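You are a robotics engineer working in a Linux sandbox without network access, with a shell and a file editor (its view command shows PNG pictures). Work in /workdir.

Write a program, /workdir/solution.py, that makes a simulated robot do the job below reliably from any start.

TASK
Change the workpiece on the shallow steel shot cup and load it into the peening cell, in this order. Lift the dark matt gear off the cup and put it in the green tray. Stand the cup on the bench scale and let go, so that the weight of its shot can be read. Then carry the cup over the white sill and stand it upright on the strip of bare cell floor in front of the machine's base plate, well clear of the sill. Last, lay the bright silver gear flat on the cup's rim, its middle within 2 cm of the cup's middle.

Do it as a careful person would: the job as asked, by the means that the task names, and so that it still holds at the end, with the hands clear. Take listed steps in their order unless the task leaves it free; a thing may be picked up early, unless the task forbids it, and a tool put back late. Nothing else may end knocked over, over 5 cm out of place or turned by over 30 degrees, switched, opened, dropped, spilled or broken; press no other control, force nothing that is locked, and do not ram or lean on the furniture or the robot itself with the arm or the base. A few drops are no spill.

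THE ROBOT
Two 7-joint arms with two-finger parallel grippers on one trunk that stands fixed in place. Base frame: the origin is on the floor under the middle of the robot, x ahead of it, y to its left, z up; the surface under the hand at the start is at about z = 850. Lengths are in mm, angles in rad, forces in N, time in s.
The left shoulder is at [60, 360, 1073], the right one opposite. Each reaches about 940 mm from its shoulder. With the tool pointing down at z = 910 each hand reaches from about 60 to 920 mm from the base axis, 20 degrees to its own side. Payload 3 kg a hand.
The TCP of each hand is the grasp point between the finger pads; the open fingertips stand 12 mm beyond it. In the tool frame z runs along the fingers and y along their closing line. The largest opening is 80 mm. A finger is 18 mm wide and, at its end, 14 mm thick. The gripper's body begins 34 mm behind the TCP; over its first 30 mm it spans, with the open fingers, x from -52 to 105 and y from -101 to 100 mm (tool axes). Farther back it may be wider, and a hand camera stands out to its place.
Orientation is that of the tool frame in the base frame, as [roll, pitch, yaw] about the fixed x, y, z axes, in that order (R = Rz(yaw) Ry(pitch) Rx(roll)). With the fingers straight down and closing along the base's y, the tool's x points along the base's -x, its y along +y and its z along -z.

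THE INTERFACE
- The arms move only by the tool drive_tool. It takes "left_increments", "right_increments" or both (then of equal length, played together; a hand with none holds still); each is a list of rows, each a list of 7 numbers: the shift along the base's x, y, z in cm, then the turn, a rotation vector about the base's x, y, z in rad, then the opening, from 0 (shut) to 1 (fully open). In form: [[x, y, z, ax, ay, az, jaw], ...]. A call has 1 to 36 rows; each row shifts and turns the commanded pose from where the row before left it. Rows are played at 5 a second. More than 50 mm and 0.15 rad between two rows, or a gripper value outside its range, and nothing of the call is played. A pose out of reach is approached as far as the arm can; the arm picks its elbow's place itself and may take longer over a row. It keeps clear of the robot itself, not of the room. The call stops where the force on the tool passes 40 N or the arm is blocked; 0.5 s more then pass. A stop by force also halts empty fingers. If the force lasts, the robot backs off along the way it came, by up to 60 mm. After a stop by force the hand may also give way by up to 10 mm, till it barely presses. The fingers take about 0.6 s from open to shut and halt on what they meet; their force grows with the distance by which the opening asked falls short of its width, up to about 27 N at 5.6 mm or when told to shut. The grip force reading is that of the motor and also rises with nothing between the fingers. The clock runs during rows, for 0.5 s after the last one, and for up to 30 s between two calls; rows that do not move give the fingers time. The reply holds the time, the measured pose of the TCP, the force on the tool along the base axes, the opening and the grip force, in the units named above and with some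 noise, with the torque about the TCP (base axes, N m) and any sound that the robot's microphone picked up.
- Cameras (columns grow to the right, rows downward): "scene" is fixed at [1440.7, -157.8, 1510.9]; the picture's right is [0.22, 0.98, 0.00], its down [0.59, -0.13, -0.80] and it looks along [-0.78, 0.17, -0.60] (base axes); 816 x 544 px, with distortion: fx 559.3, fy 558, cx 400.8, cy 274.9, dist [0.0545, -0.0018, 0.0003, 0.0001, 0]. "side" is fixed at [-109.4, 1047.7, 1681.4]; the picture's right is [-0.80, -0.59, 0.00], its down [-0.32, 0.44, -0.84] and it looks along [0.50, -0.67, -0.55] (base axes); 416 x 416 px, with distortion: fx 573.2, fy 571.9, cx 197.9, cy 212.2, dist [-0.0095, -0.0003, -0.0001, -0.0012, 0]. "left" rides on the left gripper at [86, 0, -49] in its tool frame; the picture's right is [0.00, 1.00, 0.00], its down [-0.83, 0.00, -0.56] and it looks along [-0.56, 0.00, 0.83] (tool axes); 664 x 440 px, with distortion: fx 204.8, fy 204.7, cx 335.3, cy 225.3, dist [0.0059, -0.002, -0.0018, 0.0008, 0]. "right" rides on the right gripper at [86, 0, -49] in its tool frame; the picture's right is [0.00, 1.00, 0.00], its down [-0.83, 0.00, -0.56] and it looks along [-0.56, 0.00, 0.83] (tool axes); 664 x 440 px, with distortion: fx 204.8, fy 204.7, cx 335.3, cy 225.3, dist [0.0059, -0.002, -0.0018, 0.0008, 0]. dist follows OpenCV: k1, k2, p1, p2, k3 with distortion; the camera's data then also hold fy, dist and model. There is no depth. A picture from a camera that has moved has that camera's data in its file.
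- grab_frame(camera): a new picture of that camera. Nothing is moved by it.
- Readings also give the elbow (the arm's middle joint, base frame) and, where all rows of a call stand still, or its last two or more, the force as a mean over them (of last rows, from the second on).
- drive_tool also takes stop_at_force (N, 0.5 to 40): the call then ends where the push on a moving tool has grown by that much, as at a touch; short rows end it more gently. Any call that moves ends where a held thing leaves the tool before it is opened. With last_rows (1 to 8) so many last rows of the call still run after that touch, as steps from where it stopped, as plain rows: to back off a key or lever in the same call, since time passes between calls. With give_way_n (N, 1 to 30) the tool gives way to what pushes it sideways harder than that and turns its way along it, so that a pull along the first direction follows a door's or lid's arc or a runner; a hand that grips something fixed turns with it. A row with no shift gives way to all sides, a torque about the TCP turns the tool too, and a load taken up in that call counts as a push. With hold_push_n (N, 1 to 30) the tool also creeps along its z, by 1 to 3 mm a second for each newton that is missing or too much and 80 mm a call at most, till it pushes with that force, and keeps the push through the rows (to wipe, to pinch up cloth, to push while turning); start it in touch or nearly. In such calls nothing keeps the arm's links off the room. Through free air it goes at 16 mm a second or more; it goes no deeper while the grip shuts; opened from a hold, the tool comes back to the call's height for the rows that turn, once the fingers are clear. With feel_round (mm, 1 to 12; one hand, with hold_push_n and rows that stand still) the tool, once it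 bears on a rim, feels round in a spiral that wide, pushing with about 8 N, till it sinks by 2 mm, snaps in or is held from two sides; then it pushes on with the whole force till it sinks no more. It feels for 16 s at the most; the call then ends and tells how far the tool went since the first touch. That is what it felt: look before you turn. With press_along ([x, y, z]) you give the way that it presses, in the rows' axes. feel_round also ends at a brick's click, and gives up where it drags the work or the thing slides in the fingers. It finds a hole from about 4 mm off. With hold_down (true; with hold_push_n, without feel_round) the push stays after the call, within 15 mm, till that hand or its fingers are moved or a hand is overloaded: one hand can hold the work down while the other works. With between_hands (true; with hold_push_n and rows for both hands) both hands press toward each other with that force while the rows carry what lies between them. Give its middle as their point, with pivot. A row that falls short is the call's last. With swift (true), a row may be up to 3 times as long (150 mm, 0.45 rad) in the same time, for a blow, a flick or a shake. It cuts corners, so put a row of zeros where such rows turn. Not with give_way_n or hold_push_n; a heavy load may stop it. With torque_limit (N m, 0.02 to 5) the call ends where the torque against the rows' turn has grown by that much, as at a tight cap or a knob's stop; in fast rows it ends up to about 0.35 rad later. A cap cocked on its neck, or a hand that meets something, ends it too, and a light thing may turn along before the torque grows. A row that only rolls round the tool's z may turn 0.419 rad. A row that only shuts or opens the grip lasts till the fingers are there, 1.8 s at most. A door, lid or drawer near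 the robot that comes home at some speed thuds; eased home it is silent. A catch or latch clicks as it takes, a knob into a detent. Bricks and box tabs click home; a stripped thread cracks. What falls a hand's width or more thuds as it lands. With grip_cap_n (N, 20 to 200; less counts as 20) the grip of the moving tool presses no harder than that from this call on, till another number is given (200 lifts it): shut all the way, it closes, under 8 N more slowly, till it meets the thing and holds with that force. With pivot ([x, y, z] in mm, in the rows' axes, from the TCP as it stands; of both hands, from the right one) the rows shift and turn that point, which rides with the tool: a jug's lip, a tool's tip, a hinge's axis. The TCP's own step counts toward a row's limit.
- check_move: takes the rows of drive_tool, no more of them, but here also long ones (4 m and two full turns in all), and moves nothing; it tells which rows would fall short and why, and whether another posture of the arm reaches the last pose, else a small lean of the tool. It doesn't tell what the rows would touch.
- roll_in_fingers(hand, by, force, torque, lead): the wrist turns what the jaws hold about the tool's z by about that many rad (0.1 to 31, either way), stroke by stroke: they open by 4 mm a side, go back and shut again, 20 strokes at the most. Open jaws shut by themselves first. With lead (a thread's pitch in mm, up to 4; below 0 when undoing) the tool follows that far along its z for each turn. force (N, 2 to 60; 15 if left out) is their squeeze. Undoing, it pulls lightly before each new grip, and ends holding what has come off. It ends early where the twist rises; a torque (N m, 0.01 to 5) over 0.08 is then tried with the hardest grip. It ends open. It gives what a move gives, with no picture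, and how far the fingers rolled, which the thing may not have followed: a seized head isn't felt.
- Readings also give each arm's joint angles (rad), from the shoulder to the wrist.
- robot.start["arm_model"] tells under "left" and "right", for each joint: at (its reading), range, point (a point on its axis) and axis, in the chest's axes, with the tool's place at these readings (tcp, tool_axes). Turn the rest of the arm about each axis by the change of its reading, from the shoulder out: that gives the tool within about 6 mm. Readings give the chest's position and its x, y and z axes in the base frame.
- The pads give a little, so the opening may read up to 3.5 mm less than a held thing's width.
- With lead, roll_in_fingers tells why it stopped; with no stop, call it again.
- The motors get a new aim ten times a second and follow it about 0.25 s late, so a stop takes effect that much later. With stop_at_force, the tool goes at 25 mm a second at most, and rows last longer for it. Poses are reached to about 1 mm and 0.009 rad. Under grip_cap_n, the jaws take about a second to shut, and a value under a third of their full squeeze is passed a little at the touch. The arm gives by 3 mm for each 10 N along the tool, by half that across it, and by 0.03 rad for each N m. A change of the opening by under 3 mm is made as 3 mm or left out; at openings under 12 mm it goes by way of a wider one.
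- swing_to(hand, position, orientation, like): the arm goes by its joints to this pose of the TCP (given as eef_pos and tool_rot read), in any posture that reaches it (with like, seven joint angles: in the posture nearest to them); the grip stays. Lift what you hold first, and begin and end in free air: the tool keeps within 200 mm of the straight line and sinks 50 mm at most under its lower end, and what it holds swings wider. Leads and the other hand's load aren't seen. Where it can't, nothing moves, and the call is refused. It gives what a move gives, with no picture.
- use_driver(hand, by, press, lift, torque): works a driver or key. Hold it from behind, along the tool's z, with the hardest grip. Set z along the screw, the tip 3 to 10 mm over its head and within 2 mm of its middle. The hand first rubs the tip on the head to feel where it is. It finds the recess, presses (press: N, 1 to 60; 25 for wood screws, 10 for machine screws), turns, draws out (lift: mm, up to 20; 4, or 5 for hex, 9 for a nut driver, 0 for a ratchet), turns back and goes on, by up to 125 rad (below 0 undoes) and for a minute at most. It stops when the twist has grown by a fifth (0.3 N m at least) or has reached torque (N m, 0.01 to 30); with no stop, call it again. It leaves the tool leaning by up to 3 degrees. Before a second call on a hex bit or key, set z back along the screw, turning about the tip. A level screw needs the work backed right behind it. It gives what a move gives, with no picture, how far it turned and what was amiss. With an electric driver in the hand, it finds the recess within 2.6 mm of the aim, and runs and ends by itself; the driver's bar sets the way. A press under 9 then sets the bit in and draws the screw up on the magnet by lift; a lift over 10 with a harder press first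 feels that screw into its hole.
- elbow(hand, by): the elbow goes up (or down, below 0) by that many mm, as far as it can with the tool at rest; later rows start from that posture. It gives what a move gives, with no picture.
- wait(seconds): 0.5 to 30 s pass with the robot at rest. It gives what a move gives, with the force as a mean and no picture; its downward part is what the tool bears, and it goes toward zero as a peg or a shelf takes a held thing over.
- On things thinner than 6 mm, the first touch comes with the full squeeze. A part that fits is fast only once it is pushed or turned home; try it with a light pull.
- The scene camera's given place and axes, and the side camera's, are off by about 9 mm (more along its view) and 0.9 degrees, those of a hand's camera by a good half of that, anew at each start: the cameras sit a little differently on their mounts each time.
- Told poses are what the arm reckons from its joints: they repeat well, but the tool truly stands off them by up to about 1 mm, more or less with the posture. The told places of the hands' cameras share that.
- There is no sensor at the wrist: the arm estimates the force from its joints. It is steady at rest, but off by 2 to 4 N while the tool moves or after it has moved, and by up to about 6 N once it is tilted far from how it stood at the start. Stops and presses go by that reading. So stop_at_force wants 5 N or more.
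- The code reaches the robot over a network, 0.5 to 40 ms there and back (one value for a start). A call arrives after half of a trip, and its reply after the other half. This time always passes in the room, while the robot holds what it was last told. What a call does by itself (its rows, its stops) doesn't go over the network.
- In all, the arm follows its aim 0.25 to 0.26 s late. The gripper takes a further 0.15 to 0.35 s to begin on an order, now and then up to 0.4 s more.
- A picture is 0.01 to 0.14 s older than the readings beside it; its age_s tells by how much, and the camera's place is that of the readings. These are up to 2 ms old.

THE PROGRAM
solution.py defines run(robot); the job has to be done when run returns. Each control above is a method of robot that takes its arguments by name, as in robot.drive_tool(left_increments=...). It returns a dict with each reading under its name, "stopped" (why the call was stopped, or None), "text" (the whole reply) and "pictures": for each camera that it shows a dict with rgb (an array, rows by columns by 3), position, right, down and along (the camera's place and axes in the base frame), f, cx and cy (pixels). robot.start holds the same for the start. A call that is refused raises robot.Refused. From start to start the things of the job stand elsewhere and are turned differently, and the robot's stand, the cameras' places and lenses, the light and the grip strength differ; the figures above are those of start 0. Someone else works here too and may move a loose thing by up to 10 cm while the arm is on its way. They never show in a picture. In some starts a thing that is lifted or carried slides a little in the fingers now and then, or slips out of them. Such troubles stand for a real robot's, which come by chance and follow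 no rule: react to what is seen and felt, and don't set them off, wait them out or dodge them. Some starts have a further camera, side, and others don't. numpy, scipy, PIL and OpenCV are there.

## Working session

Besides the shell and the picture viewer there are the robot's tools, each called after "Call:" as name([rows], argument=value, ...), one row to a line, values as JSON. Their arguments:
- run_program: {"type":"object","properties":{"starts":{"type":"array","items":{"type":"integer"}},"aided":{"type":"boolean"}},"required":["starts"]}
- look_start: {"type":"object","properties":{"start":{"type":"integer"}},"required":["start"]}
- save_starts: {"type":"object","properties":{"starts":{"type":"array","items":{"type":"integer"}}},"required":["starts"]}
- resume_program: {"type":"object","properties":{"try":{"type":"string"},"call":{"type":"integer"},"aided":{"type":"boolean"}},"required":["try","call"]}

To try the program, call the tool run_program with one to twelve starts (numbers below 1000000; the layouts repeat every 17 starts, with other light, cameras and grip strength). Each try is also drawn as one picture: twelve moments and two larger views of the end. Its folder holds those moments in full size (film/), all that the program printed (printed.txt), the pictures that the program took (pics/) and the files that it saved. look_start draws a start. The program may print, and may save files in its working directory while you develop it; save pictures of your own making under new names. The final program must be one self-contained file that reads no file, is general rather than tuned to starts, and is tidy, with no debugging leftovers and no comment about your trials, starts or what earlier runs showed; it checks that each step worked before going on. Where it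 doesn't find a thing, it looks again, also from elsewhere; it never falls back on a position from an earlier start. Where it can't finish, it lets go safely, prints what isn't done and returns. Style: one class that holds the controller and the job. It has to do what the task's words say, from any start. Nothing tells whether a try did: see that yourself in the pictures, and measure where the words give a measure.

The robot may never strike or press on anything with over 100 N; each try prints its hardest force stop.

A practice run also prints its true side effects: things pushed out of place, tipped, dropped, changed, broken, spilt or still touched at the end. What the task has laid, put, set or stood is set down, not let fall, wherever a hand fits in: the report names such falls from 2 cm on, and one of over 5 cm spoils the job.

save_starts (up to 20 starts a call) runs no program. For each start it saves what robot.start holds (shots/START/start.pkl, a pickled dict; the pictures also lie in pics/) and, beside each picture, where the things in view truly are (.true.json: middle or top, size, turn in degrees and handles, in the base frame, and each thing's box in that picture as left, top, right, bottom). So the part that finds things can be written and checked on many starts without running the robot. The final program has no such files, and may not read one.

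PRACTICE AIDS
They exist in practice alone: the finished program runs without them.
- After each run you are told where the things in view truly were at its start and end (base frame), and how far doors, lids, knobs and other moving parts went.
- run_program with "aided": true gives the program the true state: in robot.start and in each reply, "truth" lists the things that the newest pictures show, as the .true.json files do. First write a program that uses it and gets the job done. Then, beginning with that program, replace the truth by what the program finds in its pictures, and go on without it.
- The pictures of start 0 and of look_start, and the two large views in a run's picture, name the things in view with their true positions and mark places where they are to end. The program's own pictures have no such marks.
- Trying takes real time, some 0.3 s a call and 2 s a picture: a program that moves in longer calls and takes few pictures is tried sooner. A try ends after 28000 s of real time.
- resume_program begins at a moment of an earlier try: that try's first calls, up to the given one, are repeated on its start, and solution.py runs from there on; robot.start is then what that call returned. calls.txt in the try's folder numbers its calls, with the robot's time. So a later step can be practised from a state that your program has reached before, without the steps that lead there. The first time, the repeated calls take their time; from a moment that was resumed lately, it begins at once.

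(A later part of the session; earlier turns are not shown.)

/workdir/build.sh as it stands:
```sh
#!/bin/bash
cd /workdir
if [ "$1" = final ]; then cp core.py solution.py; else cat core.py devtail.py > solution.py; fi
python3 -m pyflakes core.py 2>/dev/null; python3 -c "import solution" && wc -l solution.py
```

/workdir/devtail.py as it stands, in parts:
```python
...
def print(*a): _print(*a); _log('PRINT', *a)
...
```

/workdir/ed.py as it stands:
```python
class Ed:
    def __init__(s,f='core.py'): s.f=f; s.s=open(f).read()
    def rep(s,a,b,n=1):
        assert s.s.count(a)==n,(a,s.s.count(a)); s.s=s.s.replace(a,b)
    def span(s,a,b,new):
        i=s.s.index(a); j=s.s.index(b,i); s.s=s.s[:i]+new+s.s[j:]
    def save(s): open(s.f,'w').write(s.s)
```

```bash
cd /workdir; for s in 71 58; do echo "#### $s"; awk '/^DROP/{n=0;p=1} p&&/DROP|picture.*\{|recognise|CONFIRM|stopped in|PRINT|g[0-9][0-9] .*n1 |n1 .*g[0-9][0-9]/{print; } /== rests/{p=0;print}' runs/009_start$s/log.txt | grep -v "picture right $" | sed -e "s/'0\.[012][0-9]@\[[^]]*\]',\? \?//g" -e "s/'L0\.[012][0-9]@\[[^]]*\]',\? \?//g" -e 's/rot\[[^]]*\]//' -e 's/  */ /g' | awk '/picture/{if(!seen[$0 ~ /x/ ? substr($0,index($0,"{")) : ""]++)print; next}{print}' | cut -c1-220; done
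```

```text
#### 71
DROP matt gear cup 27 (476.9117475579156-216.5692342207685j)
PRINT Trying again: let go on purpose.
 #37 picture right {'matt gear': [471.0, -218.0, 863.0], 'shot cup': [500.0, -204.0, 857.0], 'bright gear': [338.0, -292.0, 855.0]}
 recognise matt gear guess [ 476.91 -216.57 860.6 ] -> [ 468.72 -219.23 869.12] ['0.65@[ 469. -219. 869.]', ]
 CONFIRM matt gear ['0.25 off [-2.5 -1.5 0. ]']
#44 t58.8 drive_tool r n1 [468.2, -220.4, 873.4] w39.2 g22 F[-1.1, 0.1, -0.3] 
DROP matt gear tray 10 (539.025290640043-408.26511437669797j)
PRINT Trying again: let go on purpose.
 recognise matt gear guess [ 539.03 -408.27 860.6 ] -> [ 576.56 -374.96 860.59] ['0.72@[ 577. -375. 861.]', ]
 recognise matt gear guess [ 576.56 -374.96 860.59] -> [ 576.83 -374.47 859.71] ['0.74@[ 577. -374. 860.]', ]
 recognise matt gear guess [ 576.64 -374.74 860.6 ] -> [ 577.07 -374.68 860.22] ['0.82@[ 577. -375. 860.]', ]
 CONFIRM matt gear ['0.55 off [0.5 0. 0. ]']
#66 t88.8 drive_tool r n1 [576.7, -375.5, 864.1] w39.2 g22 F[-1.0, 1.7, -0.9] 
DROP matt gear tray -14 (530.2871336170326-429.16668294931156j)
PRINT Trying again: let go on purpose.
 recognise matt gear guess [ 530.29 -429.17 864.6 ] -> [ 500.6 -442.77 865.17] ['0.83@[ 501. -443. 865.]', ]
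 recognise matt gear guess [ 500.6 -442.77 865.17] -> [ 500.05 -443.31 865.52] ['0.86@[ 500. -443. 866.]', ]
 CONFIRM matt gear ['0.84 off [0.5 0. 0. ]']
#84 t116.6 drive_tool r n1 [500.6, -444.5, 868.0] w38.5 g22 F[-1.5, -1.2, -0.7] 
 CONFIRM green tray ['0.94 off [0. 0. 0.]']
#89 t124.1 drive_tool r n11 [513.9, -470.9, 867.9] w38.5 g22 F[-0.1, -0.8, -0.5] touch stopped in row 10 (right hand): 
 recognise matt gear guess [ 513.62 -470.88 864.5 ] -> [ 514.65 -470.27 865.84] ['0.86@[ 515. -470. 866.]', ]
== rests matt gear [ 514.81 -469.84 864.6 ] seat [ 514.64 -472.86 854.6 ]
DROP cup scale 8 (437.04738286839694+62.86114750158559j)
PRINT Trying again: let go on purpose.
 recognise cup guess [437.05 62.86 864.6 ] -> [439.91 56.86 864.6 ] ['0.61@[440. 57. 865.]', '0.35@[403. 77. 883.]', '0.30@[564. 81. 865.]', 'L0.61@[441. 56. 864.]', 'L0.30@[409. 77. 882.]', 'L0.34@[571. 82. 870.]', ]
 CONFIRM cup ['0.72 off [1.5 2.7 0. ]']
#120 t167.6 drive_tool r n1 [439.7, 58.0, 865.6] w38.9 g22 F[0.6, -0.2, 0.2] 
 CONFIRM scale ['0.62 off [ 1.7 -0.8 0. ]']
#125 t174.9 drive_tool r n11 [399.9, 150.6, 883.7] w38.9 g22 F[-1.5, -0.5, 0.5] touch stopped in row 10 (right hand): 
 recognise cup guess [400.43 149.03 882.38] -> [401.66 149.2 882.6 ] ['0.77@[402. 149. 883.]', '0.38@[372. 91. 883.]', '0.43@[455. 236. 883.]', 'L0.78@[400. 146. 877.]', 'L0.45@[373. 94. 883.]', 'L0.38@[450. 235. 882.]',
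== rests cup [401.66 149.2 882.6 ] seat [401.64 147.74 868.6 ]
== rests cup [ 851.35 -228.66 864.6 ] seat [ 850.2 -229.3 850.6]
DROP bright gear cup 26 (832.7159512997663-241.28938797143368j)
PRINT Trying again: let go on purpose.
 recognise bright gear guess [ 832.72 -241.29 860.6 ] -> [ 795.94 -262.42 860.02] ['0.74@[ 796. -262. 860.]', ]
 recognise bright gear guess [ 795.94 -262.42 860.02] -> [ 796.85 -262.86 862.32] ['0.86@[ 797. -263. 862.]', ]
 CONFIRM bright gear ['0.73 off [-0.5 1. 0. ]']
#186 t263.0 drive_tool r n1 [796.8, -262.9, 865.9] w37.4 g22 F[0.3, -0.4, -0.1] 
 recognise cup guess [ 855.53 -228.82 864.6 ] -> [ 851.36 -228.75 864.6 ] ['0.85@[ 851. -229. 865.]', '0.40@[ 819. -266. 865.]', ]
DROP bright gear sill 12 (742.2-229.3j)
PRINT Trying again: let go on purpose.
 recognise bright gear guess [ 742.2 -229.3 860.6] -> [ 783.81 -224.52 862.4 ] ['0.86@[ 784. -225. 862.]', ]
 recognise bright gear guess [ 783.81 -224.52 862.4 ] -> [ 784.13 -224.35 861.87] ['0.87@[ 784. -224. 862.]', ]
 recognise bright gear guess [ 783.9 -224.39 860.6 ] -> [ 783.06 -224.05 862.28] ['0.85@[ 783. -224. 862.]', ]
 CONFIRM bright gear ['0.65 off [ 0. -0.5 0. ]']
#204 t288.2 drive_tool r n6 [784.4, -224.3, 869.3] w52.2 g0 F[0.1, -0.3, 0.0] touch stopped in row 6 (right hand): 
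#206 t290.7 drive_tool r n1 [783.6, -223.8, 869.6] w39.6 g22 F[-0.8, -1.0, -1.0] 
 recognise cup guess [ 851.36 -228.75 864.6 ] -> [ 851.52 -229.15 864.6 ] ['0.77@[ 852. -229. 865.]', '0.31@[ 817. -231. 865.]', 'L0.78@[ 852. -229. 865.]', 'L0.40@[ 813. -240. 864.]', ]
 CONFIRM cup ['0.51 off [-0.1 0.7 0. ]']
#213 t306.1 drive_tool r n11 [850.9, -229.4, 883.9] w39.6 g22 F[-0.9, -0.5, 0.3] touch stopped in row 11 (right hand): 
 recognise bright gear guess [ 851.52 -229.15 874.2 ] -> [ 851.19 -229.11 875.71] ['0.86@[ 851. -229. 876.]', ]
== rests bright gear [ 850.99 -229.06 874.6 ] seat [ 851.52 -229.15 864.6 ]
#### 58
DROP matt gear cup 27 (426.95519662874716-57.50648770365821j)
PRINT Trying again: let go on purpose.
 #37 picture right {'matt gear': [420.0, -58.0, 863.0], 'shot cup': [450.0, -44.0, 857.0], 'bright gear': [461.0, -185.0, 855.0]}
 recognise matt gear guess [426.96 -57.51 860.5 ] -> [394.63 -48.57 861.07] ['0.74@[395. -49. 861.]', ]
 recognise matt gear guess [394.63 -48.57 861.07] -> [330.94 -20.39 860.82] ['0.68@[331. -20. 861.]', ]
 recognise matt gear guess [330.94 -20.39 860.82] -> [331.76 -19.96 861.36] ['0.71@[332. -20. 861.]', ]
 CONFIRM matt gear ['0.60 off [-1.5 -1. 0. ]']
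#48 t62.8 drive_tool r n1 [330.9, -20.7, 864.3] w37.2 g26 F[1.0, -0.5, 1.0] 
DROP matt gear tray 10 (481.76030389611043-359.0662979040592j)
PRINT Trying again: let go on purpose.
 recognise matt gear guess [ 481.76 -359.07 860.5 ] -> [ 457.07 -337.54 861.26] ['0.82@[ 457. -338. 861.]', ]
 recognise matt gear guess [ 457.07 -337.54 861.26] -> [ 458.04 -337.36 861.27] ['0.78@[ 458. -337. 861.]', ]
 CONFIRM matt gear ['0.57 off [-1.5 0.5 0. ]']
#66 t90.2 drive_tool r n1 [458.0, -337.1, 863.7] w38.9 g26 F[0.6, -0.1, 1.4] 
DROP matt gear tray -14 (502.9119199376094-371.114112333611j)
PRINT Trying again: let go on purpose.
 recognise matt gear guess [ 502.91 -371.11 864.5 ] -> [ 501.62 -385.78 873.74] ['0.38@[ 502. -385. 872.]', 'L0.81@[ 502. -386. 874.]', ]
 recognise matt gear guess [ 501.62 -385.78 873.74] -> [ 501.83 -384.89 872.94] ['0.31@[ 505. -387. 861.]', 'L0.75@[ 502. -385. 873.]', ]
 CONFIRM matt gear ['0.19 off [-0.5 0. 0. ]']
PRINT Trying again: the matt gear seems to have been moved.
 recognise matt gear guess [ 501.83 -384.89 872.94] -> [ 501.96 -385.14 873.29] ['0.33@[ 505. -388. 860.]', 'L0.76@[ 502. -385. 873.]', ]
#91 t131.0 drive_tool r n1 [501.8, -384.8, 879.0] w39.8 g26 F[0.1, 0.1, 0.1] 
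 CONFIRM green tray ['0.89 off [0. 0. 0.]']
#96 t138.5 drive_tool r n11 [532.9, -395.7, 870.4] w39.8 g26 F[0.7, -0.3, -0.9] touch stopped in row 10 (right hand): 
 recognise matt gear guess [ 532.44 -395.76 865.9 ] -> [ 530.8 -395.39 866.66] ['0.87@[ 531. -395. 867.]', ]
== rests matt gear [ 531.51 -395.51 864.5 ] seat [ 533.46 -397.74 854.5 ]
DROP cup scale 8 (355.88651639676436+72.16729140889122j)
PRINT Trying again: let go on purpose.
 recognise cup guess [355.89 72.17 864.5 ] -> [352.22 60.85 864.5 ] ['0.63@[352. 61. 864.]', 'L0.68@[352. 55. 861.]', 'L0.30@[346. 97. 889.]', 'L0.40@[464. 89. 870.]', ]
 CONFIRM cup ['0.58 off [ 1.9 -0.1 0. ]']
#127 t181.3 drive_tool r n1 [351.4, 61.1, 865.7] w39.6 g26 F[1.6, -0.1, 0.0] 
 CONFIRM scale ['0.44 off [1.7 1.7 0. ]']
#132 t188.5 drive_tool r n11 [365.9, 188.7, 883.3] w39.6 g26 F[1.3, 0.5, 1.1] touch stopped in row 9 (right hand): 
 recognise cup guess [366.93 188.23 882.52] -> [366.99 190.87 882.5 ] ['0.77@[367. 191. 882.]', '0.44@[343. 150. 882.]', '0.35@[335. 273. 882.]', 'L0.74@[367. 191. 882.]', 'L0.44@[343. 161. 893.]', 'L0.36@[332. 277. 881.
== rests cup [366.99 190.87 882.5 ] seat [370.64 186.94 868.5 ]
== rests cup [ 811.45 -182.28 864.5 ] seat [ 811.7 -182.3 850.5]
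DROP bright gear cup 26 (788.2934209947133-194.598313365536j)
PRINT Trying again: let go on purpose.
 recognise bright gear guess [ 788.29 -194.6 860.5 ] -> [ 780.68 -200.44 869.51] ['0.34@[ 774. -203. 855.]', 'L0.72@[ 781. -200. 870.]', ]
 CONFIRM bright gear ['0.18 off [-1.5 0. 0. ]']
PRINT Trying again: the bright gear seems to have been moved.
 recognise bright gear guess [ 780.68 -200.44 869.51] -> [ 780.7 -200.27 869.46] ['0.32@[ 777. -201. 860.]', 'L0.73@[ 781. -200. 869.]', ]
#186 t263.6 drive_tool r n1 [780.7, -200.4, 874.4] w37.4 g25 F[0.7, -0.1, 2.4] 
 recognise cup guess [ 811.11 -182.13 864.5 ] -> [ 812.8 -181.38 864.5 ] ['0.88@[ 813. -181. 864.]', '0.50@[ 790. -215. 864.]', ]
DROP bright gear sill 12 (703.7-182.3j)
PRINT Trying again: let go on purpose.
 recognise bright gear guess [ 703.7 -182.3 860.5] -> [ 739.54 -183.49 862.79] ['0.87@[ 740. -183. 863.]', ]
 recognise bright gear guess [ 739.54 -183.49 862.79] -> [ 739.99 -183.13 861.97] ['0.77@[ 740. -183. 862.]', ]
 CONFIRM bright gear ['0.61 off [-2. 0. 0.]']
#202 t280.4 drive_tool r n1 [739.6, -183.4, 864.2] w37.2 g26 F[0.5, 0.6, 1.0] 
 recognise cup guess [ 812.8 -181.38 864.5 ] -> [ 812.71 -181.21 864.5 ] ['0.89@[ 813. -181. 864.]', '0.49@[ 791. -214. 864.]', ]
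 CONFIRM cup ['0.82 off [-0.9 -0.1 0. ]']
#209 t289.5 drive_tool r n11 [813.1, -180.6, 878.1] w37.2 g26 F[1.7, 0.2, -0.5] touch stopped in row 11 (right hand): 
 recognise bright gear guess [ 812.71 -181.21 874.7 ] -> [ 813.76 -181.32 875.9 ] ['0.75@[ 814. -181. 876.]', ]
== rests bright gear [ 813.28 -181.28 874.5 ] seat [ 812.71 -181.21 864.5 ]
```

```bash
cd /workdir; grep -n "stopped" runs/009_start71/log.txt | grep -v "touch stopped in row [0-9]* (right hand):  $" | cut -c1-400; sed -n '/^#197/,/^#214/p' runs/009_start71/log.txt | grep -v "picture\|recognise" | cut -c1-260; grep "== transfer bright" runs/009_start71/log.txt | cut -c1-100
```

```text
50:#27 t36.4 drive_tool r n17 [500.7, -204.5, 862.6] rot[-3.14  0.   -2.5 ] w52.2 g0 F[-0.3, -0.9, -0.2] touch stopped in row 9 (right hand): the force on the tool passed its limit at 40 N (the readings are from after the stop); the commanded pose is now the measured one 
== transfer bright gear cup bench 850.6 sill 730 [-339.  277.] {'green tray': [514.6, -472.9, 872.6]
```

```bash
cd /workdir; sed -n 44,56p runs/009_start71/log.txt | cut -c1-250; awk '/^#199 /,/^#215 /' runs/009_start71/log.txt | grep -v "picture\|recognise" | cut -c1-220; grep -n "n1[0-9] .*touch stopped\|felt bench" runs/00[78]*/log.txt | grep -B1 "felt bench" | cut -c10-150 | head -30; sed -n 25,36p runs/009_start71/calls.txt | cut -c1-200
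```

```text
    plan matt gear [ 513.55 -470.95  853.92] cost 15 right tilt 0.00 yaw 0.64
#23 t31.1 drive_tool r n2 [500.3, -204.2, 924.9] rot[ 3.14  0.   -2.5 ] w52.2 g0 F[0.6, -0.3, 0.2]   
#24 t32.4 drive_tool r n4 [500.6, -203.9, 898.5] rot[ 3.14  0.   -2.5 ] w52.2 g0 F[0.2, -2.7, 0.7]   
  #25 picture right {'matt gear': [500.0, -204.0, 869.0], 'shot cup': [500.0, -204.0, 857.0], 'bright gear': [338.0, -292.0, 855.0]}
    CONFIRM matt gear ['0.66 off [0.5 0.  0. ]']
#26 t34.2 drive_tool r n6 [499.9, -204.3, 872.7] rot[ 3.14  0.   -2.5 ] w52.2 g0 F[0.2, -2.0, -1.2] touch  
#27 t36.4 drive_tool r n17 [500.7, -204.5, 862.6] rot[-3.14  0.   -2.5 ] w52.2 g0 F[-0.3, -0.9, -0.2] touch stopped in row 9 (right hand): the force on the tool passed its limit at 40 N (the readings are from after the stop); the commanded pose is no
#28 t37.4 drive_tool r n2 [500.2, -204.7, 865.3] rot[ 3.14  0.   -2.5 ] w52.2 g0 F[-0.8, -1.4, -0.7]   
    felt bench 849.9 -> 850.6 [-3.32  4.55 -4.06]
#29 t38.7 drive_tool r n4 [500.4, -204.3, 879.5] rot[-3.14  0.   -2.5 ] w52.2 g0 F[-0.3, -0.5, 0.1] touch  
#30 t40.4 drive_tool r n1 [500.4, -204.3, 879.4] rot[-3.14  0.   -2.5 ] w39.6 g22 F[-0.4, -0.6, 0.2]   
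#31 t41.9 drive_tool r n5 [499.8, -204.3, 905.2] rot[-3.14  0.   -2.5 ] w39.6 g22 F[0.6, -0.6, -1.2]   
#32 t43.3 drive_tool r n4 [476.5, -217.7, 905.3] rot[ 3.14  0.   -2.5 ] w39.6 g22 F[0.2, -0.2, -0.8]   
start58/log.txt:51:#27 t33.9 drive_tool r n17 [450.6, -44.0, 862.7] rot[-3.14 -0.   -0.46] w55.9 g0 F[0.1, 0.5, -0.2] touch stopped in row 10
start58/log.txt:53:    felt bench 850.4 -> 850.7 [ 2.98  3.15 11.14]

start59/log.txt:47:#25 t33.6 drive_tool r n17 [449.1, -99.7, 862.4] rot[-3.14  0.   -2.65] w56.0 g0 F[-0.1, 0.1, 0.7] touch stopped in row 10
start59/log.txt:49:    felt bench 849.9 -> 850.4 [-5.96  3.48 -5.59]

start60/log.txt:72:#42 t53.8 drive_tool r n12 [436.0, -40.5, 864.0] rot[-3.14 -0.17 -0.84] w55.9 g0 F[0.9, -1.8, -0.1] touch stopped in row 3
start60/log.txt:74:    felt bench 847.8 -> 850.6 [-2.5   4.51 -7.51]

start61/log.txt:51:#27 t35.0 drive_tool r n17 [450.1, -82.0, 862.3] rot[ 3.14 -0.   -2.02] w56.0 g0 F[1.8, -0.2, 1.2] touch stopped in row 10
start61/log.txt:53:    felt bench 850.6 -> 850.3 [-4.83 -2.67  3.41]

start70/log.txt:59:#33 t42.3 drive_tool r n17 [500.4, -110.2, 862.6] rot[-3.14  0.   -0.43] w56.0 g0 F[-0.8, -1.1, 0.5] touch stopped in row 
start70/log.txt:61:    felt bench 851.7 -> 850.6 [ 2.2  -3.94 -5.13]

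start71/log.txt:47:#25 t36.5 drive_tool r n17 [500.2, -203.6, 862.3] rot[-3.14  0.   -2.4 ] w55.9 g0 F[-0.6, 0.7, 0.7] touch stopped in row 1
start71/log.txt:49:    felt bench 850.7 -> 850.3 [-3.14  4.5  -4.11]

start59/log.txt:50:#27 t36.7 drive_tool r n17 [449.0, -100.6, 862.5] rot[-3.14  0.   -2.65] w52.0 g0 F[-1.1, 0.2, 0.6] touch stopped in row 9
start59/log.txt:52:    felt bench 849.5 -> 850.5 [-6.2   3.54 -5.54]

start62/log.txt:77:#36 t54.6 drive_tool r n17 [449.0, -243.6, 862.4] rot[-3.14  0.   -2.86] w52.1 g0 F[0.2, 0.9, 1.5] touch stopped in row 10
start62/log.txt:79:    felt bench 850.3 -> 850.4 [-1.02  0.51 12.24]

start63/log.txt:50:#27 t36.2 drive_tool r n17 [438.0, -39.8, 862.5] rot[-3.14  0.   -2.04] w52.0 g0 F[0.6, -0.4, 1.1] touch stopped in row 10
start63/log.txt:52:    felt bench 850.2 -> 850.5 [-0.89  2.69 -5.48]

start64/log.txt:50:#27 t37.1 drive_tool r n17 [448.9, -95.2, 862.2] rot[-3.14  0.   -1.95] w52.0 g0 F[-0.7, -0.4, -0.4] touch stopped in row 
start64/log.txt:52:    felt bench 850.0 -> 850.2 [ 2.61  2.88 -8.96]

25 32.4 s grab_frame
26 34.2 s drive_tool
27 36.4 s drive_tool
28 37.4 s drive_tool
29 38.7 s drive_tool
30 40.4 s drive_tool
31 41.9 s drive_tool
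32 43.3 s drive_tool
33 44.4 s drive_tool
34 46.0 s wait
35 47.3 s drive_tool
36 49.8 s drive_tool
```

```bash
cd /workdir; n=$(grep -n "^#204" runs/009_start71/log.txt | cut -d: -f1); sed -n "$((n-9)),$((n+18))p" runs/009_start71/log.txt | grep -v "picture\|recognise" | cut -c1-200; ls runs/009_start71/pics | grep png | tail -8 | tr '\n' ' '
```

```text
#198 t281.9 drive_tool r n33 [813.3, -264.0, 930.8] rot[-3.14 -0.18  2.23] w52.2 g0 F[-0.5, -1.7, -1.4]   
    plan bright gear [ 851.36 -228.75  864.6 ] cost 74 right tilt 0.17 yaw -0.91
#200 t283.6 drive_tool r n4 [783.2, -226.3, 925.3] rot[ 3.14 -0.18  2.23] w52.2 g0 F[0.6, 0.1, -1.4]   
#201 t284.6 drive_tool r n2 [783.3, -224.2, 925.4] rot[-3.14 -0.18  2.23] w52.2 g0 F[0.8, 0.2, -1.7]   
#202 t286.1 drive_tool r n5 [782.9, -223.8, 886.2] rot[-3.14 -0.18  2.23] w52.2 g0 F[0.2, -0.6, -0.8]   
    CONFIRM bright gear ['0.65 off [ 0.  -0.5  0. ]']
#204 t288.2 drive_tool r n6 [784.4, -224.3, 869.3] rot[-3.14 -0.18  2.23] w52.2 g0 F[0.1, -0.3, 0.0] touch stopped in row 6 (right hand):  
#205 t289.1 drive_tool r n2 [783.6, -224.0, 869.9] rot[-3.14 -0.18  2.24] w51.8 g0 F[2.9, -1.1, -1.6]   
#206 t290.7 drive_tool r n1 [783.6, -223.8, 869.6] rot[-3.14 -0.18  2.23] w39.6 g22 F[-0.8, -1.0, -1.0]   
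#207 t292.7 drive_tool r n7 [783.2, -224.3, 919.1] rot[-3.14 -0.18  2.23] w39.6 g22 F[-0.4, 1.4, -3.5]   
#208 t299.2 drive_tool r n30 [802.2, -209.9, 918.7] rot[ 3.14 -0.17 -0.37] w39.6 g22 F[-1.6, -1.6, -1.8]   
#210 t301.6 drive_tool r n4 [850.1, -230.0, 919.2] rot[ 3.14 -0.17 -0.38] w39.6 g22 F[0.0, -1.1, -1.5]   
    CONFIRM cup ['0.51 off [-0.1  0.7  0. ]']
#212 t303.4 drive_tool r n6 [850.6, -229.5, 893.9] rot[ 3.14 -0.17 -0.38] w39.6 g22 F[0.5, -1.3, -0.4] touch  
#213 t306.1 drive_tool r n11 [850.9, -229.4, 883.9] rot[ 3.14 -0.17 -0.38] w39.6 g22 F[-0.9, -0.5, 0.3] touch stopped in row 11 (right hand):  
#214 t307.1 wait   
   OFF right [-0.62 -0.15  6.6   0.   -0.  ] stretch 685 [-0.038, 1.005, 0.367, 1.079, -0.482, 0.986, -2.375]
#215 t308.2 drive_tool r n1 [850.8, -229.3, 883.8] rot[ 3.14 -0.17 -0.38] w51.8 g0 F[-1.0, -0.4, -0.2]   
#216 t309.8 drive_tool r n5 [851.0, -229.7, 928.9] rot[ 3.14 -0.17 -0.38] w51.8 g0 F[0.2, -0.7, -2.0]   
#217 t311.1 drive_tool r n4 [805.8, -212.0, 943.5] rot[ 3.14 -0.17 -0.38] w51.8 g0 F[-1.4, -1.3, -1.2]   
222_right.png 228_right.png 230_right.png 233_right.png 237_right.png 244_right.png 246_right.png 253_right.png 
```

```bash
cd /workdir; cat > e6.py <<'EOF'
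from ed import Ed
e=Ed()
e.rep("0, 0]}, 25.0, touch=8)","0, 0]}, 18.0, touch=8)")
e.rep("0, 0]}, 8.0, touch=7)","0, 0]}, 5.0, touch=7)")
e.rep("yaw, tilt])}, 20.0, touch=8)","yaw, tilt])}, 14.0, touch=8)")
e.save()
EOF
python3 e6.py && ./build.sh; cat > summ.py <<'EOF'
import sys,re,glob
for d in sys.argv[1:]:
    L=open(d+'/log.txt').read().split('\n')
    conf={}; rec={}
    for l in L:
        m=re.search(r"CONFIRM (.*) \['(\S+)",l)
        if m: conf.setdefault(m[1][:3],[]).append(float(m[2]))
    wide=[re.search(r"sightings (\S+).*?\[(?:'(\S+?)@)?",l) for l in L[[i for i,l in enumerate(L) if l.startswith('== transfer')][0]:] if 'sightings scale' in l or 'sightings green' in l] if any(l.startswith('== transfer') for l in L) else []
    none=sum('-> None' in l for l in L)
    off=[l for i,l in enumerate(L) if 'OFF' in l and 'wait' not in L[i-1]]
    print(d[5:], 'conf',{k:min(v) for k,v in conf.items()},'wide',[m[2] for m in wide],'None',none,'OFF',len(off),L[-2][:30])
    for l in off[:3]: print('     ',l[:130])
EOF
```

```text
1085 solution.py
```

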